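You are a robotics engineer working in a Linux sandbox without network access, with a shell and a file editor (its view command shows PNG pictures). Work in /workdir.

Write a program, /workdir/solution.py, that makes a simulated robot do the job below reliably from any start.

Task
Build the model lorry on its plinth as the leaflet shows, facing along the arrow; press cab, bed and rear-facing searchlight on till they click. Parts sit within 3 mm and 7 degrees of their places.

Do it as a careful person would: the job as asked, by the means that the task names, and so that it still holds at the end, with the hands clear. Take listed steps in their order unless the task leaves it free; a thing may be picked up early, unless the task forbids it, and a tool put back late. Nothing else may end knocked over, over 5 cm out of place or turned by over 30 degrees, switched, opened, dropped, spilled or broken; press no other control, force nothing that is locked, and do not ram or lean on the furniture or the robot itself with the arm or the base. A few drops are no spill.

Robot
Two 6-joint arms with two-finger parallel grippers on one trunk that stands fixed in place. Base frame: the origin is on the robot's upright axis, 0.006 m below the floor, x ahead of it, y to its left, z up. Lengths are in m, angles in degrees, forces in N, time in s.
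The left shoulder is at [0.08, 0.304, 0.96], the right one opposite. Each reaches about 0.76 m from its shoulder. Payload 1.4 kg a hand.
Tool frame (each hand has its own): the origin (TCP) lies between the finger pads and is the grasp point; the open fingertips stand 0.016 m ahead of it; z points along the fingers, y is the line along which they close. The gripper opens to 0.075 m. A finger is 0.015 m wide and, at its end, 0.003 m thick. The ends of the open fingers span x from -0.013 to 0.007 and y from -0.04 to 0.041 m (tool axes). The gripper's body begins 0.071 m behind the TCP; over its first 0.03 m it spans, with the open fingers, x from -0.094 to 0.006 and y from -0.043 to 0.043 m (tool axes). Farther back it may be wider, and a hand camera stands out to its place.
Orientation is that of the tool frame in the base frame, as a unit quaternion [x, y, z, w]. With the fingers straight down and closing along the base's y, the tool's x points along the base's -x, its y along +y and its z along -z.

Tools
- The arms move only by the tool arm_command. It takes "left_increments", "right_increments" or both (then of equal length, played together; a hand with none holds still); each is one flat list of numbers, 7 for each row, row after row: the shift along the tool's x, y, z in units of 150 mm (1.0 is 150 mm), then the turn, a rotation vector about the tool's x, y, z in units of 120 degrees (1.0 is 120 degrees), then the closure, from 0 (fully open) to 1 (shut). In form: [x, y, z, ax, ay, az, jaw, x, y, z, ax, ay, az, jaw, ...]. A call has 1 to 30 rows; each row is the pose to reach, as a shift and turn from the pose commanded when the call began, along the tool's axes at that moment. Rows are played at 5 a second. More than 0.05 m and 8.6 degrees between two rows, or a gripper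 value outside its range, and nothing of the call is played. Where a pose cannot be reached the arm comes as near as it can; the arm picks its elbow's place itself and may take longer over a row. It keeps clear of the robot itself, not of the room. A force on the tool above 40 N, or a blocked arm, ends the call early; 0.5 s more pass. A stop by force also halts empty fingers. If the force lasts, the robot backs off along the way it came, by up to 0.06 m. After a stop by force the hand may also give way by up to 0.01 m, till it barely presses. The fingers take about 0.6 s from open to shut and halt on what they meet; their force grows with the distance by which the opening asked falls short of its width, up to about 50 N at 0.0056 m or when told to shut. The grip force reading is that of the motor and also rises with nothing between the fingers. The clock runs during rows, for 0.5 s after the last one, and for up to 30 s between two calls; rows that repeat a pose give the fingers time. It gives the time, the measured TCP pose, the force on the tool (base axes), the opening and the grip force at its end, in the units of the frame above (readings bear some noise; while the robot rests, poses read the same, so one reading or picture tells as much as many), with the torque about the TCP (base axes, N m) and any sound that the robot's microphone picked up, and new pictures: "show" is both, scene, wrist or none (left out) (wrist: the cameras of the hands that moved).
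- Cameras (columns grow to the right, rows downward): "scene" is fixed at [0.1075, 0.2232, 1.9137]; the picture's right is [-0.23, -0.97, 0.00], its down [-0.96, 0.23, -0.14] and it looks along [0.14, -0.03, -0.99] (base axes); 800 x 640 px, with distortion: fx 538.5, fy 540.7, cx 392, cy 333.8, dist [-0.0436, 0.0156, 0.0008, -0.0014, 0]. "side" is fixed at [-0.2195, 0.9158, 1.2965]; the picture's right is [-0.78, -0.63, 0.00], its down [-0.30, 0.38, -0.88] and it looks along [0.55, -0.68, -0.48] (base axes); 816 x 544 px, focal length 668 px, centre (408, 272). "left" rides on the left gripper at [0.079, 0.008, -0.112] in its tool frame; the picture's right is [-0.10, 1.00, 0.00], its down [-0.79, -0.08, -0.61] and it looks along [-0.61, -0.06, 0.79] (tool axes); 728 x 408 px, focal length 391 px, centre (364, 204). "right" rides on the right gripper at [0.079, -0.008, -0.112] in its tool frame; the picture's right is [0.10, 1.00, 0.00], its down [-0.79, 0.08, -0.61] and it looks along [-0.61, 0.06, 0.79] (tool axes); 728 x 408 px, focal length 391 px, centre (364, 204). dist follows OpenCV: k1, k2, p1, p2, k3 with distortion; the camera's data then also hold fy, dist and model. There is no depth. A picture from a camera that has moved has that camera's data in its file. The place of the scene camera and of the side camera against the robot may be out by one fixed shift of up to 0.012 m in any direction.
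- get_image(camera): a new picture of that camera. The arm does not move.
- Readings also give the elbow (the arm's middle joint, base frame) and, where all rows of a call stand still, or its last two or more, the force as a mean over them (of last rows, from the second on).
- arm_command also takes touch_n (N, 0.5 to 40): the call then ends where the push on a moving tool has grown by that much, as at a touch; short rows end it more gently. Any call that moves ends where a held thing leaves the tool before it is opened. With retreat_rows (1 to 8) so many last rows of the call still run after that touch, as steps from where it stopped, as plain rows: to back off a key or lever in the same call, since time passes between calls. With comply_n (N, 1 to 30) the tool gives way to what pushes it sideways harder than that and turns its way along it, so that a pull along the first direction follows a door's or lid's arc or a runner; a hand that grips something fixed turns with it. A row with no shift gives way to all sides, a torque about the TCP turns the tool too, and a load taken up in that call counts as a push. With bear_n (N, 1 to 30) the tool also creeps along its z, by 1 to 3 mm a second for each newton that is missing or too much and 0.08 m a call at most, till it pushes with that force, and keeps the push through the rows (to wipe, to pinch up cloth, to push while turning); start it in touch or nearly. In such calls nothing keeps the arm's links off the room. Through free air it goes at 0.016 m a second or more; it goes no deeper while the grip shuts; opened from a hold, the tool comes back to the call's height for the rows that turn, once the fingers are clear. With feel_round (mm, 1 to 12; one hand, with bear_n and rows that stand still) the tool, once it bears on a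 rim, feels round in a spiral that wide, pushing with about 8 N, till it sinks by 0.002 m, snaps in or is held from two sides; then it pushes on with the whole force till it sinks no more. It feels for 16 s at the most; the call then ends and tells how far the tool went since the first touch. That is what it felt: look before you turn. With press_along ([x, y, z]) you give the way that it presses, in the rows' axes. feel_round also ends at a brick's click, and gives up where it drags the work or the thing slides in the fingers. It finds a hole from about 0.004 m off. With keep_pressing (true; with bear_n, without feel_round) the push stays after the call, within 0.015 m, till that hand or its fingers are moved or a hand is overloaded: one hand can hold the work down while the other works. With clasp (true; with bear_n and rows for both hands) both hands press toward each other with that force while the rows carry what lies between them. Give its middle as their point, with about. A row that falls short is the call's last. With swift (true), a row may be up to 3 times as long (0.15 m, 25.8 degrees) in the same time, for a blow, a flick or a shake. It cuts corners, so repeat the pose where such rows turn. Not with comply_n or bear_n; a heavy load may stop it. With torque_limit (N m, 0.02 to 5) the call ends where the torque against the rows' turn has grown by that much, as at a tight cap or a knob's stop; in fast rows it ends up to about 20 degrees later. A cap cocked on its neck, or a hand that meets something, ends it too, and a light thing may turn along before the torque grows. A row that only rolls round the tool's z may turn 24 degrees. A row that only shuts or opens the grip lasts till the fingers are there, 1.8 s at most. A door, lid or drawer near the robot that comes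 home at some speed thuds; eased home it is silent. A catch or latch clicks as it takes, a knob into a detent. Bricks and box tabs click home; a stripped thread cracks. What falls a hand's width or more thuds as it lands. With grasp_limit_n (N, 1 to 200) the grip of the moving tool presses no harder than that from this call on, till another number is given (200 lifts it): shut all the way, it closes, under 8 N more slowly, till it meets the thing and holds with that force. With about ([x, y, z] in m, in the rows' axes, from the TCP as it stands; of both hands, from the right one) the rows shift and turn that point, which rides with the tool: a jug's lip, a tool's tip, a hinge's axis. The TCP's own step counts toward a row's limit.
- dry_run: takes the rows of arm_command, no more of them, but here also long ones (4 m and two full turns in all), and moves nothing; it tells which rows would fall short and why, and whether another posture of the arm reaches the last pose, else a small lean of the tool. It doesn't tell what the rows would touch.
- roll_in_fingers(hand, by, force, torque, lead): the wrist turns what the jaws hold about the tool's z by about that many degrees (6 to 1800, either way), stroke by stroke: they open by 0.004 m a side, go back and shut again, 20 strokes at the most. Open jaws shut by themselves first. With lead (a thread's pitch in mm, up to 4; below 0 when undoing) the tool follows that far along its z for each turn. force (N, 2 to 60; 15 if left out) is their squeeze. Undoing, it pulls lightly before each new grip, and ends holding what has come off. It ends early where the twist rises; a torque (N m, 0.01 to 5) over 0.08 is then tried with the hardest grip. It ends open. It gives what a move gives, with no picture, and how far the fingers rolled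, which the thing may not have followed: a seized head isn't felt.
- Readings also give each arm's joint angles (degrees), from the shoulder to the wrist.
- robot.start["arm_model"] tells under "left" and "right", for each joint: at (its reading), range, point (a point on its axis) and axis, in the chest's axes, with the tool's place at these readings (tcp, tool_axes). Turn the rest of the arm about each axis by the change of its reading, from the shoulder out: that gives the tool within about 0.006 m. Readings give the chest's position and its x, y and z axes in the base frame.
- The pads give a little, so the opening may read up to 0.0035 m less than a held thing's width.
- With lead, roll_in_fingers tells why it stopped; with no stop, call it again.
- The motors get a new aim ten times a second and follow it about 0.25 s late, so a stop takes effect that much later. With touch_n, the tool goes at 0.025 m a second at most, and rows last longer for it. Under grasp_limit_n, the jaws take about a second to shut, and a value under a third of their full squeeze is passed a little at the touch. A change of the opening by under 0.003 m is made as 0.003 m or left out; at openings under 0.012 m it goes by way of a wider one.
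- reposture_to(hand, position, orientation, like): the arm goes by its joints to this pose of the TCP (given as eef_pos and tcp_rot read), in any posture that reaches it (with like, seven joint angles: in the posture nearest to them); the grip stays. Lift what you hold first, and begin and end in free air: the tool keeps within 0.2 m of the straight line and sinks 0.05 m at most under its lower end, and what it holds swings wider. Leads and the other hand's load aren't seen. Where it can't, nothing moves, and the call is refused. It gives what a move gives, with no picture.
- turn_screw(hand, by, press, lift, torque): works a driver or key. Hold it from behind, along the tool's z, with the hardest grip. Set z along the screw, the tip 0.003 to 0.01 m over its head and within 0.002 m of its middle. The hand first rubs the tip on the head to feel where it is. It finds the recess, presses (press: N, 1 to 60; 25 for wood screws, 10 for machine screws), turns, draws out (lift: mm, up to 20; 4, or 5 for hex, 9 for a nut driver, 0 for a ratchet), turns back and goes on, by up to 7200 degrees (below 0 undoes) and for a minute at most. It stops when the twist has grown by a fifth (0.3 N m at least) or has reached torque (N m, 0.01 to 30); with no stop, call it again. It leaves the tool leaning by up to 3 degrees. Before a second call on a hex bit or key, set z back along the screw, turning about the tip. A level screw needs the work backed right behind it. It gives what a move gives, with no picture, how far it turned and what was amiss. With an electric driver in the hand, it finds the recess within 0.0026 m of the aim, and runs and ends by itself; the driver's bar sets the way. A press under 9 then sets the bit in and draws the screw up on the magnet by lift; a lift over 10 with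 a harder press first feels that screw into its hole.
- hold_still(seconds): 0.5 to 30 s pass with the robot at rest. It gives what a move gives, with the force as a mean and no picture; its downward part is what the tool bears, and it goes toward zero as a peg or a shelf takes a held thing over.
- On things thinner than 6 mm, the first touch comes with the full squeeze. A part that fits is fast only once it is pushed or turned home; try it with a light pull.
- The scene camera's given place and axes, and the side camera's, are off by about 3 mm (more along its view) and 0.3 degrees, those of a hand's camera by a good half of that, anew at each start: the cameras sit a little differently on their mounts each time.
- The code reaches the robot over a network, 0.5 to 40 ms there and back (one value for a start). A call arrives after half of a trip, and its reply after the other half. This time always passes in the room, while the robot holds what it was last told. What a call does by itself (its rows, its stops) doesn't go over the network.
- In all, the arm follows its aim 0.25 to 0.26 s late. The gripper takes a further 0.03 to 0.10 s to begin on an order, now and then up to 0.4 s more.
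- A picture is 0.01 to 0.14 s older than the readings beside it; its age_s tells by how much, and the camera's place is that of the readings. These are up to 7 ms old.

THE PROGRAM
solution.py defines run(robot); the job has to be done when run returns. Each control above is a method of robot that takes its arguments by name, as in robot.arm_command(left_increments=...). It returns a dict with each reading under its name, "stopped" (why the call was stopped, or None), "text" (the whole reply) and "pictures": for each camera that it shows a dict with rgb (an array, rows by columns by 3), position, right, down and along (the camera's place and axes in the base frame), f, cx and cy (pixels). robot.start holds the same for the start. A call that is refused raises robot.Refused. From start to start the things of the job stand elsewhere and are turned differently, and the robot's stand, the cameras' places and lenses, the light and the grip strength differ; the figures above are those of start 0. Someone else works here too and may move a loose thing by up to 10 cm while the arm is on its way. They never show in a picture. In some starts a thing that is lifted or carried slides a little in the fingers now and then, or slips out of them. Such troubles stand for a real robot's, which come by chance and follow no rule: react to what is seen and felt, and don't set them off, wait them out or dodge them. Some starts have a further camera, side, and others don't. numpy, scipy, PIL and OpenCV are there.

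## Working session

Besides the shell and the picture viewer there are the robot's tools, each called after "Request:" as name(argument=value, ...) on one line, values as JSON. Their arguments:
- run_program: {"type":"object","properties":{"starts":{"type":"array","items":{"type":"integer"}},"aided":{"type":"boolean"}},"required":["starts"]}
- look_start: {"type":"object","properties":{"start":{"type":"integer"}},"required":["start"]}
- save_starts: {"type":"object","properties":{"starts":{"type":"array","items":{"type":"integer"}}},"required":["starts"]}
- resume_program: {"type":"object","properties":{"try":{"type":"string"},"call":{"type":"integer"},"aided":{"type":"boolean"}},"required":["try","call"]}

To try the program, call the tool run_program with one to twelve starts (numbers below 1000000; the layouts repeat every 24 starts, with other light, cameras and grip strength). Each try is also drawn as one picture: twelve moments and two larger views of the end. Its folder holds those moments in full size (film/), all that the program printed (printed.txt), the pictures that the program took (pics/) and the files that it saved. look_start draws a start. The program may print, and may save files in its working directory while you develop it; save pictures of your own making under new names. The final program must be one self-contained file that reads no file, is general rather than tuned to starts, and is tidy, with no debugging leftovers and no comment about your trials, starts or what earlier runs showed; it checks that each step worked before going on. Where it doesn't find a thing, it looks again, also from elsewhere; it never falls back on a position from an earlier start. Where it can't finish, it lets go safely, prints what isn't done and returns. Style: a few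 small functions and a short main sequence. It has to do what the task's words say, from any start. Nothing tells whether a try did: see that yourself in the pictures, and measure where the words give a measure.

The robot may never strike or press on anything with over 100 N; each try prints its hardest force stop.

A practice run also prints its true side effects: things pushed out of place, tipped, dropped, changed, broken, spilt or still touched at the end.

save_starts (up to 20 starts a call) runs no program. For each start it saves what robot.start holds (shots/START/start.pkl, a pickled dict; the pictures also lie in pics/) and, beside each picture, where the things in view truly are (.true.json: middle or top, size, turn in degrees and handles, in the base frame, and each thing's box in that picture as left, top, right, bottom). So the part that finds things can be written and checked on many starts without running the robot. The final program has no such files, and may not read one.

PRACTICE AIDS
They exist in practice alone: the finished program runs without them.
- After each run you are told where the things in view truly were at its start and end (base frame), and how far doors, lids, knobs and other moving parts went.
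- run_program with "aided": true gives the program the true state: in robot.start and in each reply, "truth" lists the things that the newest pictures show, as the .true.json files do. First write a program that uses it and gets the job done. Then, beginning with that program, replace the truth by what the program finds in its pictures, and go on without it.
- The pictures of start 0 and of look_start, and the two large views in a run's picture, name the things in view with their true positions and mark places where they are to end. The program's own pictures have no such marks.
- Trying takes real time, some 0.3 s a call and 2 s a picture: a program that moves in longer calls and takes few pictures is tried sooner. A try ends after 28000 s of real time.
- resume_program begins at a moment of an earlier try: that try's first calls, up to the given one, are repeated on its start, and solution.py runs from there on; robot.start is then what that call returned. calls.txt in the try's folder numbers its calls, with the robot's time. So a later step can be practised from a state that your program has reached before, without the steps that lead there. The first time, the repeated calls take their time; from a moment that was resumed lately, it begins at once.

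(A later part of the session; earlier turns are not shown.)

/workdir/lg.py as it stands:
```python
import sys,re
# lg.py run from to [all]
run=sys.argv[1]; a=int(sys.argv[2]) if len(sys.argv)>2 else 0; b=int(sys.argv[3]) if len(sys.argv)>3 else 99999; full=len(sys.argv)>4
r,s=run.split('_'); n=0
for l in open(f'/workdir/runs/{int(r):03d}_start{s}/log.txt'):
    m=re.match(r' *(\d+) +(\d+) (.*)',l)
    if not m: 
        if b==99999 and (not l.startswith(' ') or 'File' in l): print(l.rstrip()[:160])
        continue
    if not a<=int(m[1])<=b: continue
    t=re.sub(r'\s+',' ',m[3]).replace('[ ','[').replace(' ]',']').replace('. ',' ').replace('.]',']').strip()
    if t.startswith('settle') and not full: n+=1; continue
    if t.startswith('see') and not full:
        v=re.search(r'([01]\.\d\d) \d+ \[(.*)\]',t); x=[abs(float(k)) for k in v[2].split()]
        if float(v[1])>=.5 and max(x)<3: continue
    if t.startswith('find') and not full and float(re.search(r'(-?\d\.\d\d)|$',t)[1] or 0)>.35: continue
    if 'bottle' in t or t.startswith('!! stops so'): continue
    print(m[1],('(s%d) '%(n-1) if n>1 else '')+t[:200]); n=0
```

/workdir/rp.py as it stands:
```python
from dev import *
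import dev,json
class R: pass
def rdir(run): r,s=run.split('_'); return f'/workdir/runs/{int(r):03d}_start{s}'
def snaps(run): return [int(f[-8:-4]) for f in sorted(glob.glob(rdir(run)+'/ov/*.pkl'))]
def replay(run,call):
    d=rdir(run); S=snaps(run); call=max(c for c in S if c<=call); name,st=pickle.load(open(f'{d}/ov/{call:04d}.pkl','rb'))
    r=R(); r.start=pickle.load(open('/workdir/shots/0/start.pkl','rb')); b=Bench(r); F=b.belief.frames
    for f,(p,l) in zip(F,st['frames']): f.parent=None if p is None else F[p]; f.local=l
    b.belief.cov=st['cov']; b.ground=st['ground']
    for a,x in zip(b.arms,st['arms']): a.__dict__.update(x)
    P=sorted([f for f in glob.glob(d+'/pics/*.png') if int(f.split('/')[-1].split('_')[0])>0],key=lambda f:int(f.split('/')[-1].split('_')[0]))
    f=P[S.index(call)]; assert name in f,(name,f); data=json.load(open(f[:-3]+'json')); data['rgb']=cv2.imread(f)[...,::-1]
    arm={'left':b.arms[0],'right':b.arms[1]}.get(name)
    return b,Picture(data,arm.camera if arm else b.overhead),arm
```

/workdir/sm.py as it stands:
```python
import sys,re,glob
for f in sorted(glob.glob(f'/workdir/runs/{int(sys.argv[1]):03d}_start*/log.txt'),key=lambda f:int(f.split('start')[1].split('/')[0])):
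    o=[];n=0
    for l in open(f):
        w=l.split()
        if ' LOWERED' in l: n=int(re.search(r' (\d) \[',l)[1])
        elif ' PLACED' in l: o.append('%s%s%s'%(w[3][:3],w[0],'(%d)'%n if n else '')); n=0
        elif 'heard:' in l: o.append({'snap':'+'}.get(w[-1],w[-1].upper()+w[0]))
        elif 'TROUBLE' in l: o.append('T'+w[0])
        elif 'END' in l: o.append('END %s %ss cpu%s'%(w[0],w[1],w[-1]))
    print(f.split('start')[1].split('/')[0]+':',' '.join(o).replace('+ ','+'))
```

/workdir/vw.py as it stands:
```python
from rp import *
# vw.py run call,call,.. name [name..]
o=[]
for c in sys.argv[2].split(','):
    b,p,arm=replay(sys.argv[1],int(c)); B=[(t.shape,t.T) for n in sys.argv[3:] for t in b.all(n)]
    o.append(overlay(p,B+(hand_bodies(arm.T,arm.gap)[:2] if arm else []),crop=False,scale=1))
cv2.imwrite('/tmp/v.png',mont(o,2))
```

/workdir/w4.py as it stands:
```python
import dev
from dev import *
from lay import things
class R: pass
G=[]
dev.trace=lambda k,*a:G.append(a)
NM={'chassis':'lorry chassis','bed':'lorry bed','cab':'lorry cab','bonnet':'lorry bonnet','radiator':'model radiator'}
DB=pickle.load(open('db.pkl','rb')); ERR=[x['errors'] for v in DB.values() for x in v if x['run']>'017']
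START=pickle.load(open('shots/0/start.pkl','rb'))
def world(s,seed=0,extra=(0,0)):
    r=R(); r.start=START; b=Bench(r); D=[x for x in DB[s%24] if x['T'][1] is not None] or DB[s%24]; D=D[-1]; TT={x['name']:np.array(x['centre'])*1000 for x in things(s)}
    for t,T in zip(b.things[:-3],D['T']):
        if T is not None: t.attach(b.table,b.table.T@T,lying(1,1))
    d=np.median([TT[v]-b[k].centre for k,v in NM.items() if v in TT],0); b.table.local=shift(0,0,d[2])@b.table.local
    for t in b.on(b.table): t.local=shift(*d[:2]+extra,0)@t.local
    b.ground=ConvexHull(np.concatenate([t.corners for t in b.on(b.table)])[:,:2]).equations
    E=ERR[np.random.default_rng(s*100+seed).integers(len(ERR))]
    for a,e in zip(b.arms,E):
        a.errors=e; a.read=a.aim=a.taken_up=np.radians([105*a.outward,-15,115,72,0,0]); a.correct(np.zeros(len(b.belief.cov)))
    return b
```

```bash
cd /workdir && cat t4c.py; timeout 550 python3 t4c.py 0 167 2>&1 | cut -c1-600
```

```text
from w4 import *
lean=lambda T:np.degrees(np.arccos(-T[2,2].clip(-1,1)))
def go(b,x,out):
    t=x.part
    for a in b.arms: a.caution=1
    o=''
    for k in range(10):
        try:
            m=plan(b,x); _,c,ch=G[-1]
            if not o.strip('.'): o+='%d'%c; c0=c
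            o+=('H' if m.offer else '')+m.arm.side[0]+('*' if m.grip.width==9 else '')
            if m.final:
                tilt=min(apart(x.T@w,m.end)[1] for w in t.kind.twins)
                if c0>15 or '.' in o or 'H' in o or tilt>1: out.append('%s %s/%d'%(t.name[:3],o,lean(m.end@m.grip.tool)+.5)+('t%d'%(tilt+.5) if tilt>1 else ''))
                break
            t.attach(b.table,m.end,lying(1,1))
        except Trouble as e:
            o+='.'
            if o.count('.')>=7: out.append(t.name[:3]+' FAIL%.0f,%.0f'%tuple(c.min() for c in x.outlook(b))); break
            for a in b.arms: a.caution*=.6
    t.attach(x.carrier,x.T,lying(1,1))
    for a in b.arms: a.caution=1
if __name__=='__main__':
  seed=int(sys.argv[1])
  for s in map(int,sys.argv[2:]):
    b=world(s,seed); out=[]; t0=time.time(); seats=leaflet_steps(b); bl=b.block; base=b['plinth']
    def sh(t,ss):
        if not awkward(b,t,ss): return
        m=None
        for k in range(7):
            try: m=plan_shift(b,t,ss); break
            except Trouble: out.append('.')
        if m: out.append('[%s %.0f %s]'%(t.name[:3],G[-1][1],m and '%d/%d'%apart(t.T,m.end)))
        if m: t.home=table_seat(b,t,t.T); t.attach(b.table,m.end,lying(1,1))
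    for x in seats[4:]:
        if x.part.parent is b.table and base.shape.hull.box_distance(apply(inv(base.T),x.part.corners)).min()<60: sh(x.part,[x])
    for x in seats:
        if x is seats[9]: sh(bl,seats[9:12])
        go(b,x,out)
    if bl.home: go(b,bl.home,out)
    print(s,'%ds'%(time.time()-t0),' '.join(out),flush=True)
167 94s axl 17lr/30 cha FAIL2,inf bon 18r/44 rad .60Hl*/37 cab 37rrr/45 . . . . . . . sid FAILinf,inf sid FAILinf,12 tai FAIL18,4 sea FAIL4,inf
```

Request:
run_program(starts=[240000,312002,456003,528005,600006,672008,744009,816011,888012,960017,48018,120021])

```text
start 240000: the program ran to its end; ended at 1402 s after 1278 calls; force stops 0; side effects: none; picture: runs/038_start240000/film.png
truly, at the start (base frame, m): wheel axle middle [0.264, 0.182, 0.77], turned 6.0 degrees; wheel axle middle [0.452, 0.456, 0.77], turned 127.0 degrees; wheel axle middle [0.452, 0.626, 0.77], turned 0.0 degrees; lorry chassis middle [0.252, 0.461, 0.766], turned -75.0 degrees; model radiator middle [0.577, 0.029, 0.769], turned 88.0 degrees; lorry bonnet middle [0.455, -0.31, 0.767], turned 100.0 degrees; spare wheel middle [0.113, 0.498, 0.756], turned -135.0 degrees; side board middle [0.532, -0.09, 0.771], turned -100.0 degrees; side board middle [0.568, -0.097, 0.771], turned -100.0 degrees; tail board middle [0.603, -0.103, 0.771], turned -100.0 degrees; lorry cab middle [0.363, -0.183, 0.773], turned 162.0 degrees; lorry bed middle [0.358, 0.019, 0.775], turned 142.0 degrees; searchlight middle [0.545, -0.25, 0.767], turned -56.0 degrees; leaflet middle [0.689, 0.324, 0.882], turned -75.0 degrees; slotted block middle [0.568, -0.097, 0.757], turned -100.0 degrees
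truly, at the end (base frame, m): wheel axle middle [0.396, 0.278, 0.784], turned 104.0 degrees; wheel axle middle [0.436, 0.119, 0.784], turned 104.0 degrees; wheel axle middle [0.424, 0.166, 0.784], turned -76.0 degrees; lorry chassis middle [0.413, 0.208, 0.796], turned -76.0 degrees; model radiator middle [0.387, 0.308, 0.824], turned -76.0 degrees; lorry bonnet middle [0.396, 0.275, 0.822], turned -76.0 degrees; spare wheel middle [0.433, 0.127, 0.827], turned -17.0 degrees; side board middle [0.468, 0.157, 0.834], turned -76.0 degrees; side board middle [0.39, 0.137, 0.834], turned -75.0 degrees; tail board middle [0.442, 0.093, 0.834], turned -166.0 degrees; lorry cab middle [0.407, 0.231, 0.837], turned -76.0 degrees; lorry bed middle [0.429, 0.145, 0.829], turned -76.0 degrees; searchlight middle [0.424, 0.165, 0.866], turned -76.0 degrees
The lorry is built.

start 312002: the program ran to its end; ended at 1801 s after 1721 calls; force stops 0; side effects: none; picture: runs/038_start312002/film.png
truly, at the start (base frame, m): wheel axle middle [0.614, 0.142, 0.771], turned 67.0 degrees; wheel axle middle [0.533, 0.231, 0.77], turned -98.0 degrees; wheel axle middle [0.528, 0.338, 0.77], turned -166.0 degrees; lorry chassis middle [0.382, 0.28, 0.767], turned -84.0 degrees; model radiator middle [0.507, -0.353, 0.769], turned 28.0 degrees; lorry bonnet middle [0.423, -0.392, 0.767], turned -14.0 degrees; spare wheel middle [0.638, 0.232, 0.756], turned 75.0 degrees; side board middle [0.581, -0.312, 0.771], turned -75.0 degrees; side board middle [0.616, -0.303, 0.771], turned -75.0 degrees; tail board middle [0.65, -0.293, 0.771], turned -75.0 degrees; lorry cab middle [0.639, -0.496, 0.773], turned 123.0 degrees; lorry bed middle [0.412, -0.111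, 0.774], turned 74.0 degrees; searchlight middle [0.394, -0.291, 0.767], turned 135.0 degrees; slotted block middle [0.616, -0.303, 0.758], turned -75.0 degrees
truly, at the end (base frame, m): wheel axle middle [0.563, 0.064, 0.784], turned 94.0 degrees; wheel axle middle [0.573, -0.1, 0.784], turned -86.0 degrees; wheel axle middle [0.57, -0.052, 0.784], turned -86.0 degrees; lorry chassis middle [0.567, -0.007, 0.796], turned -86.0 degrees; model radiator middle [0.56, 0.095, 0.825], turned -86.0 degrees; lorry bonnet middle [0.562, 0.062, 0.823], turned -87.0 degrees; spare wheel middle [0.571, -0.091, 0.828], turned 16.0 degrees; side board middle [0.531, -0.073, 0.835], turned 94.0 degrees; side board middle [0.611, -0.067, 0.835], turned -87.0 degrees; tail board middle [0.573, -0.126, 0.835], turned -177.0 degrees; lorry cab middle [0.565, 0.016, 0.838], turned -87.0 degrees; lorry bed middle [0.571, -0.073, 0.83], turned -87.0 degrees; searchlight middle [0.57, -0.052, 0.867], turned -86.0 degrees
The lorry is built.

start 456003: the program ran to its end; ended at 1725 s after 1624 calls; force stops 0; side effects: none; picture: runs/038_start456003/film.png
truly, at the start (base frame, m): wheel axle middle [0.381, 0.343, 0.768], turned 99.0 degrees; wheel axle middle [0.668, 0.094, 0.768], turned -158.0 degrees; wheel axle middle [0.57, 0.462, 0.768], turned -90.0 degrees; lorry chassis middle [0.385, 0.178, 0.764], turned 86.0 degrees; model radiator middle [0.529, -0.324, 0.767], turned -79.0 degrees; lorry bonnet middle [0.426, -0.007, 0.765], turned -122.0 degrees; spare wheel middle [0.562, 0.344, 0.754], turned 117.0 degrees; side board middle [0.693, -0.208, 0.769], turned -66.0 degrees; side board middle [0.726, -0.193, 0.769], turned -66.0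 degrees; tail board middle [0.759, -0.179, 0.769], turned -66.0 degrees; lorry cab middle [0.454, -0.444, 0.77], turned -85.0 degrees; lorry bed middle [0.384, -0.271, 0.772], turned 92.0 degrees; searchlight middle [0.718, -0.37, 0.764], turned -21.0 degrees
truly, at the end (base frame, m): wheel axle middle [0.557, -0.075, 0.782], turned 95.0 degrees; wheel axle middle [0.543, 0.088, 0.782], turned -85.0 degrees; wheel axle middle [0.553, -0.027, 0.782], turned -85.0 degrees; lorry chassis middle [0.549, 0.017, 0.793], turned -85.0 degrees; model radiator middle [0.54, 0.119, 0.822], turned -86.0 degrees; lorry bonnet middle [0.543, 0.086, 0.82], turned -85.0 degrees; spare wheel middle [0.556, -0.067, 0.825], turned 89.0 degrees; side board middle [0.595, -0.042, 0.832], turned -85.0 degrees; side board middle [0.514, -0.05, 0.832], turned -85.0 degrees; tail board middle [0.559, -0.103, 0.832], turned 5.0 degrees; lorry cab middle [0.547, 0.04, 0.835], turned -85.0 degrees; lorry bed middle [0.554, -0.049, 0.827], turned -85.0 degrees; searchlight middle [0.553, -0.027, 0.864], turned -85.0 degrees
The lorry is built.

start 528005: the program ran to its end; ended at 1693 s after 1733 calls; force stops 0; side effects: none; picture: runs/038_start528005/film.png
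truly, at the start (base frame, m): wheel axle middle [0.72, 0.293, 0.755], turned 92.0 degrees; wheel axle middle [0.504, 0.047, 0.755], turned -106.0 degrees; wheel axle middle [0.618, 0.209, 0.755], turned -118.0 degrees; lorry chassis middle [0.36, 0.235, 0.752], turned -94.0 degrees; model radiator middle [0.358, -0.504, 0.754], turned -179.0 degrees; lorry bonnet middle [0.246, -0.486, 0.752], turned -147.0 degrees; spare wheel middle [0.374, -0.008, 0.741], turned -132.0 degrees; side board middle [0.441, -0.426, 0.756], turned -77.0 degrees; side board middle [0.476, -0.418, 0.756], turned -77.0 degrees; tail board middle [0.512, -0.409, 0.756], turned -77.0 degrees; lorry cab middle [0.36, -0.335, 0.758], turned 134.0 degrees; lorry bed middle [0.318, -0.197, 0.759], turned -99.0 degrees; searchlight middle [0.558, -0.266, 0.752], turned 66.0 degrees; slotted block middle [0.476, -0.418, 0.743], turned -77.0 degrees
truly, at the end (base frame, m): wheel axle middle [0.46, -0.161, 0.769], turned 79.0 degrees; wheel axle middle [0.481, -0.047, 0.769], turned -101.0 degrees; wheel axle middle [0.451, -0.208, 0.769], turned -100.0 degrees; lorry chassis middle [0.468, -0.118, 0.781], turned -100.0 degrees; model radiator middle [0.486, -0.017, 0.809], turned -100.0 degrees; lorry bonnet middle [0.48, -0.05, 0.807], turned -100.0 degrees; spare wheel middle [0.453, -0.201, 0.812], turned -158.0 degrees; side board middle [0.418, -0.173, 0.819], turned 79.0 degrees; side board middle [0.496, -0.187, 0.819], turned 79.0 degrees; tail board middle [0.446, -0.235, 0.819], turned -11.0 degrees; lorry cab middle [0.472, -0.095, 0.822], turned -99.0 degrees; lorry bed middle [0.457, -0.182, 0.814], turned -101.0 degrees; searchlight middle [0.465, -0.161, 0.853], turned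 -101.0 degrees
Not done: searchlight

start 600006: the program ran to its end; ended at 1735 s after 1622 calls; force stops 0; side effects: none; picture: runs/038_start600006/film.png
truly, at the start (base frame, m): wheel axle middle [0.425, 0.297, 0.756], turned -167.0 degrees; wheel axle middle [0.526, 0.339, 0.756], turned -178.0 degrees; wheel axle middle [0.503, 0.553, 0.756], turned 25.0 degrees; lorry chassis middle [0.258, 0.356, 0.752], turned -84.0 degrees; model radiator middle [0.455, -0.369, 0.755], turned 50.0 degrees; lorry bonnet middle [0.374, -0.393, 0.753], turned -178.0 degrees; spare wheel middle [0.337, 0.044, 0.742], turned 66.0 degrees; side board middle [0.607, -0.167, 0.757], turned -86.0 degrees; side board middle [0.643, -0.165, 0.757], turned -86.0 degrees; tail board middle [0.679, -0.162, 0.757], turned -86.0 degrees; lorry cab middle [0.429, -0.253, 0.759], turned 99.0 degrees; lorry bed middle [0.304, -0.267, 0.76], turned 31.0 degrees; searchlight middle [0.571, -0.273, 0.753], turned 13.0 degrees
truly, at the end (base frame, m): wheel axle middle [0.438, 0.13, 0.77], turned -85.0 degrees; wheel axle middle [0.452, -0.034, 0.77], turned 95.0 degrees; wheel axle middle [0.448, 0.014, 0.77], turned -85.0 degrees; lorry chassis middle [0.444, 0.058, 0.781], turned -85.0 degrees; model radiator middle [0.435, 0.16, 0.81], turned -86.0 degrees; lorry bonnet middle [0.438, 0.127, 0.808], turned -85.0 degrees; spare wheel middle [0.45, -0.026, 0.813], turned 69.0 degrees; side board middle [0.489, -0.002, 0.82], turned 94.0 degrees; side board middle [0.409, -0.008, 0.82], turned 94.0 degrees; tail board middle [0.453, -0.061, 0.82], turned 5.0 degrees; lorry cab middle [0.442, 0.081, 0.823], turned -85.0 degrees; lorry bed middle [0.449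, -0.008, 0.815], turned -86.0 degrees; searchlight middle [0.447, 0.014, 0.852], turned -86.0 degrees
The lorry is built.

start 672008: the program ran to its end; ended at 1556 s after 1392 calls; force stops 0; side effects: none; picture: runs/038_start672008/film.png
truly, at the start (base frame, m): wheel axle middle [0.557, 0.187, 0.757], turned -159.0 degrees; wheel axle middle [0.58, 0.316, 0.757], turned -102.0 degrees; wheel axle middle [0.631, 0.379, 0.757], turned 77.0 degrees; lorry chassis middle [0.366, 0.301, 0.753], turned -93.0 degrees; model radiator middle [0.549, -0.097, 0.756], turned 102.0 degrees; lorry bonnet middle [0.274, -0.109, 0.754], turned 35.0 degrees; spare wheel middle [0.311, 0.076, 0.743], turned 2.0 degrees; side board middle [0.428, -0.235, 0.758], turned -82.0 degrees; side board middle [0.464, -0.23, 0.758], turned -82.0 degrees; tail board middle [0.5, -0.225, 0.758], turned -82.0 degrees; lorry cab middle [0.209, -0.427, 0.759], turned 90.0 degrees; lorry bed middle [0.299, -0.276, 0.761], turned 10.0 degrees; searchlight middle [0.517, -0.373, 0.753], turned -150.0 degrees; slotted block middle [0.464, -0.23, 0.744], turned -82.0 degrees
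truly, at the end (base frame, m): wheel axle middle [0.474, 0.077, 0.771], turned -99.0 degrees; wheel axle middle [0.45, -0.085, 0.771], turned -99.0 degrees; wheel axle middle [0.457, -0.038, 0.771], turned 81.0 degrees; lorry chassis middle [0.463, 0.006, 0.782], turned -99.0 degrees; model radiator middle [0.478, 0.107, 0.811], turned -99.0 degrees; lorry bonnet middle [0.473, 0.075, 0.809], turned 81.0 degrees; spare wheel middle [0.45, -0.077, 0.814], turned -14.0 degrees; side board middle [0.414, -0.05, 0.821], turned -98.0 degrees; side board middle [0.493, -0.062, 0.821], turned -98.0 degrees; tail board middle [0.445, -0.112, 0.821], turned 172.0 degrees; lorry cab middle [0.467, 0.03, 0.824], turned -98.0 degrees; lorry bed middle [0.453, -0.058, 0.816], turned -98.0 degrees; searchlight middle [0.456, -0.037, 0.853], turned -98.0 degrees
The lorry is built.

start 744009: the program ran to its end; ended at 1740 s after 1635 calls; force stops 0; side effects: none; picture: runs/038_start744009/film.png
truly, at the start (base frame, m): wheel axle middle [0.583, 0.246, 0.762], turned -160.0 degrees; wheel axle middle [0.391, 0.049, 0.762], turned -171.0 degrees; wheel axle middle [0.674, 0.378, 0.762], turned 7.0 degrees; lorry chassis middle [0.411, 0.404, 0.759], turned -92.0 degrees; model radiator middle [0.398, -0.055, 0.761], turned -119.0 degrees; lorry bonnet middle [0.301, -0.044, 0.759], turned -39.0 degrees; spare wheel middle [0.643, 0.09, 0.748], turned 30.0 degrees; side board middle [0.547, -0.321, 0.763], turned -71.0 degrees; side board middle [0.581, -0.309, 0.763], turned -71.0 degrees; tail board middle [0.615, -0.298, 0.763], turned -71.0 degrees; lorry cab middle [0.359, -0.372, 0.765], turned -82.0 degrees; lorry bed middle [0.346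, -0.176, 0.766], turned 86.0 degrees; searchlight middle [0.494, -0.203, 0.76], turned -15.0 degrees; slotted block middle [0.581, -0.309, 0.75], turned -71.0 degrees
truly, at the end (base frame, m): wheel axle middle [0.504, -0.104, 0.776], turned -101.0 degrees; wheel axle middle [0.535, 0.057, 0.776], turned -101.0 degrees; wheel axle middle [0.513, -0.057, 0.776], turned -101.0 degrees; lorry chassis middle [0.521, -0.013, 0.788], turned -101.0 degrees; model radiator middle [0.541, 0.087, 0.816], turned -100.0 degrees; lorry bonnet middle [0.534, 0.055, 0.814], turned 79.0 degrees; spare wheel middle [0.504, -0.095, 0.82], turned 3.0 degrees; side board middle [0.469, -0.067, 0.827], turned 78.0 degrees; side board middle [0.548, -0.083, 0.827], turned 78.0 degrees; tail board middle [0.497, -0.131, 0.827], turned -11.0 degrees; lorry cab middle [0.526, 0.01, 0.83], turned -101.0 degrees; lorry bed middle [0.508, -0.078, 0.822], turned -101.0 degrees; searchlight middle [0.512, -0.057, 0.858], turned -101.0 degrees
Setback: no way to bring the spare wheel to its place
The lorry is built.

start 816011: the program ran to its end; ended at 1620 s after 1484 calls; force stops 0; side effects: none; picture: runs/038_start816011/film.png
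truly, at the start (base frame, m): wheel axle middle [0.432, 0.287, 0.761], turned -105.0 degrees; wheel axle middle [0.317, 0.368, 0.761], turned 86.0 degrees; wheel axle middle [0.541, 0.412, 0.761], turned -7.0 degrees; lorry chassis middle [0.28, 0.195, 0.757], turned 80.0 degrees; model radiator middle [0.52, -0.094, 0.76], turned 51.0 degrees; lorry bonnet middle [0.333, -0.312, 0.758], turned -93.0 degrees; spare wheel middle [0.535, 0.245, 0.747], turned -65.0 degrees; side board middle [0.394, -0.235, 0.762], turned -111.0 degrees; side board middle [0.427, -0.248, 0.762], turned -111.0 degrees; tail board middle [0.461, -0.261, 0.762], turned -111.0 degrees; lorry cab middle [0.298, -0.169, 0.763], turned -157.0 degrees; lorry bed middle [0.269, -0.012, 0.765], turned -169.0 degrees; searchlight middle [0.396, -0.081, 0.758], turned -154.0 degrees; slotted block middle [0.427, -0.248, 0.748], turned -111.0 degrees; leaflet middle [0.687, 0.097, 0.872], turned -92.0 degrees
truly, at the end (base frame, m): wheel axle middle [0.427, 0.164, 0.775], turned -90.0 degrees; wheel axle middle [0.426, 0.001, 0.775], turned 90.0 degrees; wheel axle middle [0.426, 0.048, 0.775], turned -90.0 degrees; lorry chassis middle [0.426, 0.093, 0.786], turned -90.0 degrees; model radiator middle [0.426, 0.195, 0.815], turned -90.0 degrees; lorry bonnet middle [0.426, 0.162, 0.813], turned -90.0 degrees; spare wheel middle [0.425, 0.009, 0.818], turned -98.0 degrees; side board middle [0.465, 0.03, 0.825], turned -91.0 degrees; side board middle [0.385, 0.031, 0.825], turned -91.0 degrees; tail board middle [0.424, -0.026, 0.825], turned 179.0 degrees; lorry cab middle [0.426, 0.117, 0.828], turned -90.0 degrees; lorry bed middle [0.425, 0.028, 0.82], turned -91.0 degrees; searchlight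 middle [0.425, 0.049, 0.857], turned -90.0 degrees
The lorry is built.

start 888012: the program ran to its end; ended at 1542 s after 1490 calls; force stops 0; side effects: none; picture: runs/038_start888012/film.png
truly, at the start (base frame, m): wheel axle middle [0.538, 0.208, 0.753], turned -167.0 degrees; wheel axle middle [0.55, 0.337, 0.753], turned -37.0 degrees; wheel axle middle [0.426, 0.373, 0.753], turned 85.0 degrees; lorry chassis middle [0.355, 0.078, 0.75], turned -99.0 degrees; model radiator middle [0.297, -0.525, 0.752], turned 84.0 degrees; lorry bonnet middle [0.738, -0.313, 0.75], turned 96.0 degrees; spare wheel middle [0.615, 0.069, 0.739], turned -104.0 degrees; side board middle [0.589, -0.285, 0.754], turned -108.0 degrees; side board middle [0.623, -0.296, 0.754], turned -108.0 degrees; tail board middle [0.658, -0.307, 0.754], turned -108.0 degrees; lorry cab middle [0.492, -0.472, 0.756], turned -40.0 degrees; lorry bed middle [0.308, -0.304, 0.757], turned 100.0 degrees; searchlight middle [0.514, -0.337, 0.75], turned -90.0 degrees
truly, at the end (base frame, m): wheel axle middle [0.503, 0.049, 0.767], turned -95.0 degrees; wheel axle middle [0.488, -0.114, 0.767], turned -95.0 degrees; wheel axle middle [0.492, -0.067, 0.767], turned 85.0 degrees; lorry chassis middle [0.496, -0.023, 0.779], turned -95.0 degrees; model radiator middle [0.505, 0.079, 0.807], turned -95.0 degrees; lorry bonnet middle [0.502, 0.046, 0.805], turned 85.0 degrees; spare wheel middle [0.488, -0.106, 0.81], turned -117.0 degrees; side board middle [0.53, -0.089, 0.817], turned -95.0 degrees; side board middle [0.45, -0.082, 0.817], turned 85.0 degrees; tail board middle [0.485, -0.142, 0.818], turned 175.0 degrees; lorry cab middle [0.498, 0.0, 0.82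], turned -96.0 degrees; lorry bed middle [0.49, -0.088, 0.812], turned -95.0 degrees; searchlight middle [0.492, -0.067, 0.849], turned -95.0 degrees
Setback: the bonnet is not where it was
The lorry is built.

start 960017: the program ran to its end; ended at 1518 s after 1387 calls; force stops 0; side effects: none; picture: runs/038_start960017/film.png
truly, at the start (base frame, m): wheel axle middle [0.515, 0.211, 0.763], turned -100.0 degrees; wheel axle middle [0.672, 0.279, 0.763], turned 51.0 degrees; wheel axle middle [0.629, 0.39, 0.763], turned 104.0 degrees; lorry chassis middle [0.353, 0.407, 0.76], turned -100.0 degrees; model radiator middle [0.255, -0.367, 0.762], turned -162.0 degrees; lorry bonnet middle [0.428, -0.372, 0.76], turned 146.0 degrees; spare wheel middle [0.358, 0.036, 0.749], turned -109.0 degrees; side board middle [0.369, -0.233, 0.764], turned -76.0 degrees; side board middle [0.404, -0.225, 0.764], turned -76.0 degrees; tail board middle [0.439, -0.216, 0.764], turned -76.0 degrees; lorry cab middle [0.235, -0.219, 0.766], turned 157.0 degrees; lorry bed middle [0.264, -0.07, 0.767], turned 0.0 degrees; searchlight middle [0.34, -0.369, 0.76], turned 6.0 degrees; slotted block middle [0.404, -0.225, 0.751], turned -76.0 degrees; leaflet middle [0.731, -0.029, 0.875], turned -106.0 degrees
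truly, at the end (base frame, m): wheel axle middle [0.473, 0.111, 0.777], turned -102.0 degrees; wheel axle middle [0.439, -0.05, 0.778], turned 78.0 degrees; wheel axle middle [0.449, -0.002, 0.777], turned 78.0 degrees; lorry chassis middle [0.458, 0.041, 0.789], turned -102.0 degrees; model radiator middle [0.479, 0.141, 0.817], turned -103.0 degrees; lorry bonnet middle [0.472, 0.109, 0.816], turned -102.0 degrees; spare wheel middle [0.44, -0.042, 0.821], turned 46.0 degrees; side board middle [0.405, -0.013, 0.828], turned 78.0 degrees; side board middle [0.484, -0.029, 0.828], turned 78.0 degrees; tail board middle [0.433, -0.076, 0.828], turned -12.0 degrees; lorry cab middle [0.463, 0.064, 0.831], turned -103.0 degrees; lorry bed middle [0.444, -0.023, 0.823], turned -102.0 degrees; searchlight middle [0.449, -0.002, 0.859], turned -102.0 degrees
Setback: the axle is not where it was
The lorry is built.

start 48018: the program ran to its end; ended at 1625 s after 1486 calls; force stops 0; side effects: none; picture: runs/038_start48018/film.png
truly, at the start (base frame, m): wheel axle middle [0.631, 0.179, 0.77], turned 67.0 degrees; wheel axle middle [0.561, 0.279, 0.77], turned 86.0 degrees; wheel axle middle [0.595, 0.424, 0.77], turned 112.0 degrees; lorry chassis middle [0.422, 0.114, 0.766], turned 75.0 degrees; model radiator middle [0.564, -0.176, 0.769], turned -52.0 degrees; lorry bonnet middle [0.297, 0.017, 0.767], turned -81.0 degrees; spare wheel middle [0.631, 0.026, 0.756], turned -151.0 degrees; side board middle [0.518, -0.3, 0.771], turned -104.0 degrees; side board middle [0.553, -0.308, 0.771], turned -104.0 degrees; tail board middle [0.588, -0.317, 0.771], turned -104.0 degrees; lorry cab middle [0.34, -0.345, 0.772], turned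 52.0 degrees; lorry bed middle [0.309, -0.2, 0.774], turned 148.0 degrees; searchlight middle [0.296, -0.053, 0.766], turned 91.0 degrees; slotted block middle [0.553, -0.308, 0.757], turned -104.0 degrees
truly, at the end (base frame, m): wheel axle middle [0.52, 0.047, 0.784], turned 77.0 degrees; wheel axle middle [0.483, -0.113, 0.784], turned 77.0 degrees; wheel axle middle [0.494, -0.066, 0.784], turned 77.0 degrees; lorry chassis middle [0.503, -0.023, 0.795], turned -103.0 degrees; model radiator middle [0.527, 0.077, 0.824], turned -103.0 degrees; lorry bonnet middle [0.519, 0.045, 0.822], turned 77.0 degrees; spare wheel middle [0.484, -0.105, 0.827], turned 8.0 degrees; side board middle [0.528, -0.093, 0.834], turned -104.0 degrees; side board middle [0.45, -0.075, 0.834], turned 76.0 degrees; tail board middle [0.476, -0.139, 0.834], turned -13.0 degrees; lorry cab middle [0.509, 0.0, 0.837], turned -104.0 degrees; lorry bed middle [0.488, -0.086, 0.829], turned -103.0 degrees; searchlight middle [0.493, -0.065, 0.866], turned -103.0 degrees
The lorry is built.

start 120021: the program ran to its end; ended at 1505 s after 1388 calls; force stops 0; side effects: none; picture: runs/038_start120021/film.png
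truly, at the start (base frame, m): wheel axle middle [0.575, 0.349, 0.76], turned -81.0 degrees; wheel axle middle [0.437, 0.216, 0.76], turned 114.0 degrees; wheel axle middle [0.544, 0.5, 0.76], turned 157.0 degrees; lorry chassis middle [0.375, 0.47, 0.756], turned 67.0 degrees; model radiator middle [0.311, 0.052, 0.759], turned 62.0 degrees; lorry bonnet middle [0.301, 0.175, 0.757], turned 58.0 degrees; spare wheel middle [0.368, 0.12, 0.746], turned -93.0 degrees; side board middle [0.513, -0.148, 0.761], turned -98.0 degrees; side board middle [0.548, -0.154, 0.761], turned -98.0 degrees; tail board middle [0.584, -0.159, 0.761], turned -98.0 degrees; lorry cab middle [0.497, -0.37, 0.762], turned -29.0 degrees; lorry bed middle [0.359, -0.179, 0.764], turned 121.0 degrees; searchlight middle [0.267, -0.321, 0.756], turned 118.0 degrees; slotted block middle [0.548, -0.154, 0.747], turned -98.0 degrees
truly, at the end (base frame, m): wheel axle middle [0.479, -0.015, 0.774], turned -95.0 degrees; wheel axle middle [0.493, 0.148, 0.774], turned 85.0 degrees; wheel axle middle [0.483, 0.033, 0.774], turned 85.0 degrees; lorry chassis middle [0.486, 0.077, 0.785], turned -95.0 degrees; model radiator middle [0.494, 0.179, 0.814], turned -95.0 degrees; lorry bonnet middle [0.491, 0.146, 0.812], turned 85.0 degrees; spare wheel middle [0.479, -0.007, 0.817], turned 65.0 degrees; side board middle [0.521, 0.01, 0.824], turned -95.0 degrees; side board middle [0.441, 0.017, 0.824], turned -95.0 degrees; tail board middle [0.475, -0.043, 0.824], turned 175.0 degrees; lorry cab middle [0.488, 0.1, 0.827], turned -94.0 degrees; lorry bed middle [0.481, 0.011, 0.819], turned -95.0 degrees; searchlight middle [0.483, 0.033, 0.856], turned -96.0 degrees
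The lorry is built.
```

```bash
cd /workdir && python3 sm.py 38; c=$(grep "PLAN searchlight" runs/038_start528005/log.txt | head -1 | awk '{print $1}'); python3 lg.py 38_528005 $c $((c+150)) | cut -c1-150 | head -80
```

```text
48018: axl127 axl172 axl222 cha277 bon334 rad429 +cab488 +bed549 spa598 sid663 sid720 tai779 +sea868 END 881 1603s cpu107
120021: axl107 axl157 axl210 cha255 bon300 rad348 +cab450 +bed512 spa559 sid623 sid691 tai745 +sea799 END 824 1527s cpu98
240000: axl90 axl137 axl179 cha225 bon301 rad346 +cab405 +bed469 spa522 sid585 sid641 tai698 +sea754 END 767 1482s cpu100
312002: axl87 axl138 axl190 cha254 bon308 rad385 +cab497 +bed585 spa668 sid803 sid853 tai903 +sea957 END 1010 1955s cpu215
456003: axl84 axl131 axl180 cha260 bon314 rad403 +cab484 +bed539 spa611 sid719 sid771 tai828 +sea896 END 954 1867s cpu202
528005: axl122 axl176 axl224 cha285 bon337 rad415 +cab482 +bed540 spa590 sid649 sid701 tai760 sea823 END 1014 1762s cpu108
600006: axl109(1) axl161 axl212 cha266 bon310 rad402 +cab466 +bed541 spa591 sid697 sid754 tai805 +sea898 END 959 1833s cpu175
672008: axl88 axl137 axl186 cha243 bon292 rad378 +cab445 +bed505 spa559 sid623 sid679 tai735 +sea802 END 825 1539s cpu97
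744009: axl116 axl166 axl232 cha321 bon373 rad448 +cab508 +bed598 T611 spa689 sid765 sid832 tai883 +sea938 END 958 1691s cpu112
816011: axl103 axl156 axl204 cha267 bon320 rad411 +cab470 +bed537 spa585 sid650 sid711 tai764 +sea856(1) END 881 1656s cpu105
888012: axl78 axl126 axl207(1) cha271 T286 bon356 rad424 +cab509 +bed571 spa621 sid683 sid745 tai803 +sea857 END 880 1564s cpu98
960017: T61 axl107 axl165 axl214 cha260 bon308 rad390 +cab449 +bed505 spa553 sid614 sid671 tai732 +sea813 END 828 1494s cpu101
771 PLAN searchlight 9.4 [('r', 42, 37)]
774 doubted
782 (s5) gripped 41.0 42 [0.6 -0.3 -0.1 0 -0.6 0.3]
801 (s5) hover [0 -0.8 10.8 -0.6 0.1 0.5]
802 sunk [-0.2 0.3 7 -0.1 0.2 0.5]
803 shaken [2.7 0.5 6 0.5 -1 0.3]
804 bore [3.6 0.3 4.2 -0.1 -1.4 0.3]
805 bore [2 0.6 3.5 0.3 -0.9 0.2]
806 see r bed 0.48 255 [0.2 1.6 0.3 -0.1 -0 0.2]
807 doubted
807 LOWERED searchlight 0 [0.2 0 5.7 0.3 -0.2 -0]
808 pressed 6.67 [-0.3 -0.2 -0 -0.1 0.1 -0] [-1.6, 0.3, 6.6]
809 pressed 9.35 [-0.1 0 0.1 0 0.1 -0] [0.2, -0.8, 8.5]
810 pressed 12.02 [0.1 -0.5 -0.1 0 0.1 -0.1] [-0.1, 0.7, 11.1]
811 pressed 14.7 [-0.3 -0.4 -1.5 0.1 -0.1 -0.1] [0.7, -1.2, 15.2]
812 pressed 17.37 [-0.6 -0.4 -2.4 0.1 -0.1 -0.1] [1.3, -0.9, 17.5]
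813 pressed 20.05 [-0.8 -0.3 -3.3 0.1 -0 -0.1] [0.0, -0.5, 20.3]
817 UNCLICKED [-0.4 0 3.5 0.1 -0.8 -0.2]
822 see r bed 0.49 399 [0.5 -1.5 0 -0.2 -0 -0.1]
823 PLACED searchlight [[True, True], [True, True]] lorry [-1.2 1.5 -0.1] [-0.5 0 3.3 -0.1 -0.8 -0.6]
837 (s5) pressed 9.33 [-0 -0.1 -0.2 -0.1 -0 -0] [1.8, 0.3, 8.2]
838 pressed 14.67 [0.6 0.2 -0.6 -0 -0.2 -0] [1.4, 0.1, 14.1]
839 pressed 20.0 [7.5 3.9 -3.2 0.9 -1.8 0] [2.2, 0.7, 19.5]
847 doubted
847 see r searchlight 0.45 582 [8.5 1.1 1.6 -0 -0.1 0.2]
850 (s1) see r bed 0.13 328 [-0.6 -2.1 -1.7 -1.1 0.4 0.1]
850 see r searchlight 0.46 574 [0.4 0.3 -0.1 -0.1 0.1 0.1]
853 (s1) see r bed 0.12 255 [-0.1 -2 -1.6 -0.8 0 0.3]
853 see r searchlight 0.46 572 [0.5 0 -0 0 0.3 0.1]
855 pressed 9.33 [0.4 0.2 0 0.1 -0.1 -0] [3.9, 1.5, 11.7]
856 pressed 14.67 [0.5 0.2 -0.7 0.1 -0.1 -0] [0.2, 0.8, 14.0]
857 pressed 20.0 [0.9 0.4 -1.2 0.1 -0.1 0] [0.9, 0.2, 20.0]
858 pressed 25.33 [-0.2 -0.2 -3.5 0.1 -0 -0] [-1.2, -0.7, 23.6]
859 pressed 30.67 [-0.5 -0.4 -7.9 -0.1 0.3 -0] [2.0, 0.2, 29.8]
860 pressed 36.0 [-0.5 -0.1 -9 0 0.2 0] [1.2, 1.0, 35.8]
864 see r bed 0.16 314 [-0.8 -2.3 -1 -0.5 0.2 0.1]
864 see r searchlight 0.44 551 [2.3 -0.3 0.2 -0 -0.1 0.2]
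866 (s1) see r bed 0.07 329 [0.1 -1.5 -0.5 -0.5 -0.1 0.5]
866 see r searchlight 0.48 576 [0.3 -0.1 -0.1 -0 0.1 0.1]
869 (s1) see r bed 0.13 240 [-0.3 -1.4 -0.8 -0.2 0.1 -0]
869 see r searchlight 0.44 574 [0.8 0.8 0.2 -0.1 0.2 0.1]
871 pressed 9.33 [0.2 0.2 -0.1 0 -0.1 -0.1] [1.4, 0.8, 10.0]
872 pressed 14.67 [0.4 0.3 -0.9 0 -0.1 -0] [-0.1, -0.9, 14.6]
873 pressed 20.0 [0.6 0.3 -1.9 0.2 -0.4 -0] [-3.4, -0.4, 18.5]
874 pressed 25.33 [-0.5 -0.3 -3.9 0.1 -0.3 -0.1] [-1.4, -0.5, 24.5]
875 pressed 30.67 [-0.6 -0.3 -8.2 0.2 -0.2 -0.1] [0.8, -0.1, 30.0]
876 pressed 36.0 [-0.7 0.2 -9.3 0.2 -0.3 -0] [-0.5, -1.2, 33.7]
882 see r bed 0.14 325 [-0.8 -2.2 -0.9 -0.2 0.1 0.1]
882 see r searchlight 0.44 586 [2.1 -0.6 0.2 0 0 0.2]
885 (s1) see r bed 0.08 332 [-0.1 -1.5 -0.5 -0.2 -0 0.3]
888 (s1) see r bed 0.14 261 [-0.2 -1.6 -0.8 -0.1 -0 0.1]
888 see r searchlight 0.46 567 [0.9 0.3 0.1 -0 0.1 0.1]
890 pressed 9.33 [0.1 0.4 0.1 0.1 -0 0.1] [-2.1, -1.4, 7.3]
891 pressed 14.67 [0.3 0.5 -0.7 0.1 -0 0.1] [-0.5, 1.2, 12.7]
892 pressed 20.0 [0.8 0.8 -1.4 0.2 -0.1 0.1] [-0.9, 0.0, 18.6]
893 pressed 25.33 [-0.8 0.1 -4 0.1 0.1 0.1] [0.8, -0.4, 24.3]
894 pressed 30.67 [-0.9 0 -8.2 0.1 0.2 0.1] [0.3, -0.4, 29.5]
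895 pressed 36.0 [-0.6 0.2 -8.8 0.2 0 0.1] [-1.4, -1.5, 34.7]
903 see r bed 0.15 341 [-0.3 -2.1 -0.8 -0.1 0 -0]
905 (s1) see r bed 0.08 339 [0.1 -0.9 -0.3 -0.1 -0.1 0.3]
908 (s1) see r bed 0.09 287 [-0.1 -1.3 -0.6 -0.1 -0 0.3]
908 see r searchlight 0.46 570 [0.5 0.3 0.1 -0 0.1 0.1]
910 pressed 9.33 [0.2 0.4 -0.5 0.1 -0 0.1] [0.2, 0.6, 8.6]
911 pressed 14.67 [0.2 0.7 -1.3 0.3 -0.1 0.1] [1.5, 0.4, 14.9]
912 pressed 20.0 [0.5 0.9 -1.9 0.3 -0.2 0.1] [0.3, 0.2, 18.4]
913 pressed 25.33 [-0.3 0.4 -3.6 0.2 0 0.1] [-2.6, -0.5, 23.5]
914 pressed 30.67 [-1.2 -0.1 -8.6 -0 0.5 0.1] [1.1, 0.5, 29.1]
915 pressed 36.0 [-0.7 0.2 -9.2 0.1 0.3 0] [1.0, 0.4, 36.5]
```

```bash
cd /workdir && python3 vw.py 38_528005 807,817,823,836,853,869 searchlight; python3 lg.py 38_528005 915 1020 | grep "pressed 36\|pressed 30" | cut -c1-100; echo; grep -h -A12 "PLAN searchlight" /dev/null; for f in runs/0{19,30,31,37,38}_*/log.txt; do awk '/PLAN /{n=$4} /pressed/{p=$4; fz=$NF} /heard:.*snap/{s=1} {if(s&&/pressed/){printf "%s:%s ", substr(n,1,3), int(p); s=0} else if (s&&/LOWERED/){printf "%s:lo ", substr(n,1,3); s=0}} /UNCLICKED/{printf "U "}' $f; echo -n "| "; done
```

```text
915 pressed 36.0 [-0.7 0.2 -9.2 0.1 0.3 0] [1.0, 0.4, 36.5]
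933 pressed 30.67 [-1.1 -0.5 -8.3 -0.3 0.7 -0.1] [1.7, -0.5, 29.1]
934 pressed 36.0 [-0.8 -0.1 -9.1 -0.2 0.7 -0.1] [0.2, 0.0, 34.3]
954 pressed 30.67 [-0.9 -0.3 -8 -0 0.4 -0] [1.3, -0.1, 29.3]
955 pressed 36.0 [-1.1 -0.4 -9.3 -0 0.4 -0.1] [-1.3, -0.4, 34.0]
972 pressed 30.67 [-1.3 -0.1 -8.2 -0.1 0.7 -0] [-2.4, -1.7, 28.3]
973 pressed 36.0 [-0.7 0.1 -9.1 -0.1 0.5 -0] [0.0, 0.5, 35.0]
989 pressed 30.67 [-1.5 -0.2 -8.8 -0.1 0.6 0.1] [0.1, 0.8, 28.1]
990 pressed 36.0 [-1.3 -0 -9.6 -0 0.6 0.1] [-0.8, -0.2, 36.2]
1008 pressed 30.67 [-1.2 -0.2 -8.2 -0.1 0.4 -0] [-0.1, 0.2, 27.9]
1009 pressed 36.0 [-0.8 -0 -9 -0 0.3 -0] [1.1, 0.5, 36.1]

cab:14 bed:17 sea:21 | cab:12 bed:12 sea:19 | cab:15 bed:8 sea:17 | cab:19 bed:12 sea:17 | cab:19 bed:21 sea:12 | cab:18 bed:21 sea:12 | cab:14 bed:17 sea:15 | cab:13 bed:21 sea:21 | cab:15 bed:17 sea:14 | cab:15 bed:8 sea:20 | cab:18 bed:17 sea:21 | cab:18 bed:17 sea:15 | cab:14 bed:17 sea:12 | cab:17 bed:18 sea:16 | cab:12 bed:8 sea:17 | cab:14 bed:17 sea:15 | cab:11 bed:19 sea:17 | cab:11 bed:17 sea:20 | cab:20 bed:17 sea:17 | cab:15 bed:21 sea:21 | cab:15 bed:21 sea:12 | cab:11 bed:12 sea:lo | cab:19 bed:17 | | cab:16 bed:17 sea:20 | cab:16 bed:17 U U U sea:19 | cab:12 bed:21 | cab:17 bed:21 | cab:15 bed:17 sea:21 | cab:19 bed:23 | cab:17 bed:8 sea:12 | | cab:19 bed:21 sea:12 | cab:23 bed:17 sea:19 | cab:19 bed:8 sea:17 | cab:14 bed:21 sea:13 | cab:19 bed:17 sea:19 | cab:16 bed:17 sea:17 | cab:17 bed:17 sea:11 | cab:23 bed:12 sea:11 | | cab:18 bed:21 sea:21 | cab:17 bed:17 sea:17 | cab:19 bed:21 sea:16 | cab:14 bed:12 sea:15 | cab:13 bed:10 sea:20 | cab:20 bed:21 sea:21 | cab:7 bed:8 U | cab:23 bed:8 sea:8 | cab:20 bed:12 sea:lo | cab:19 bed:17 sea:18 | cab:15 bed:17 sea:16 | cab:18 bed:17 sea:12 | cab:16 bed:17 sea:16 | 
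```

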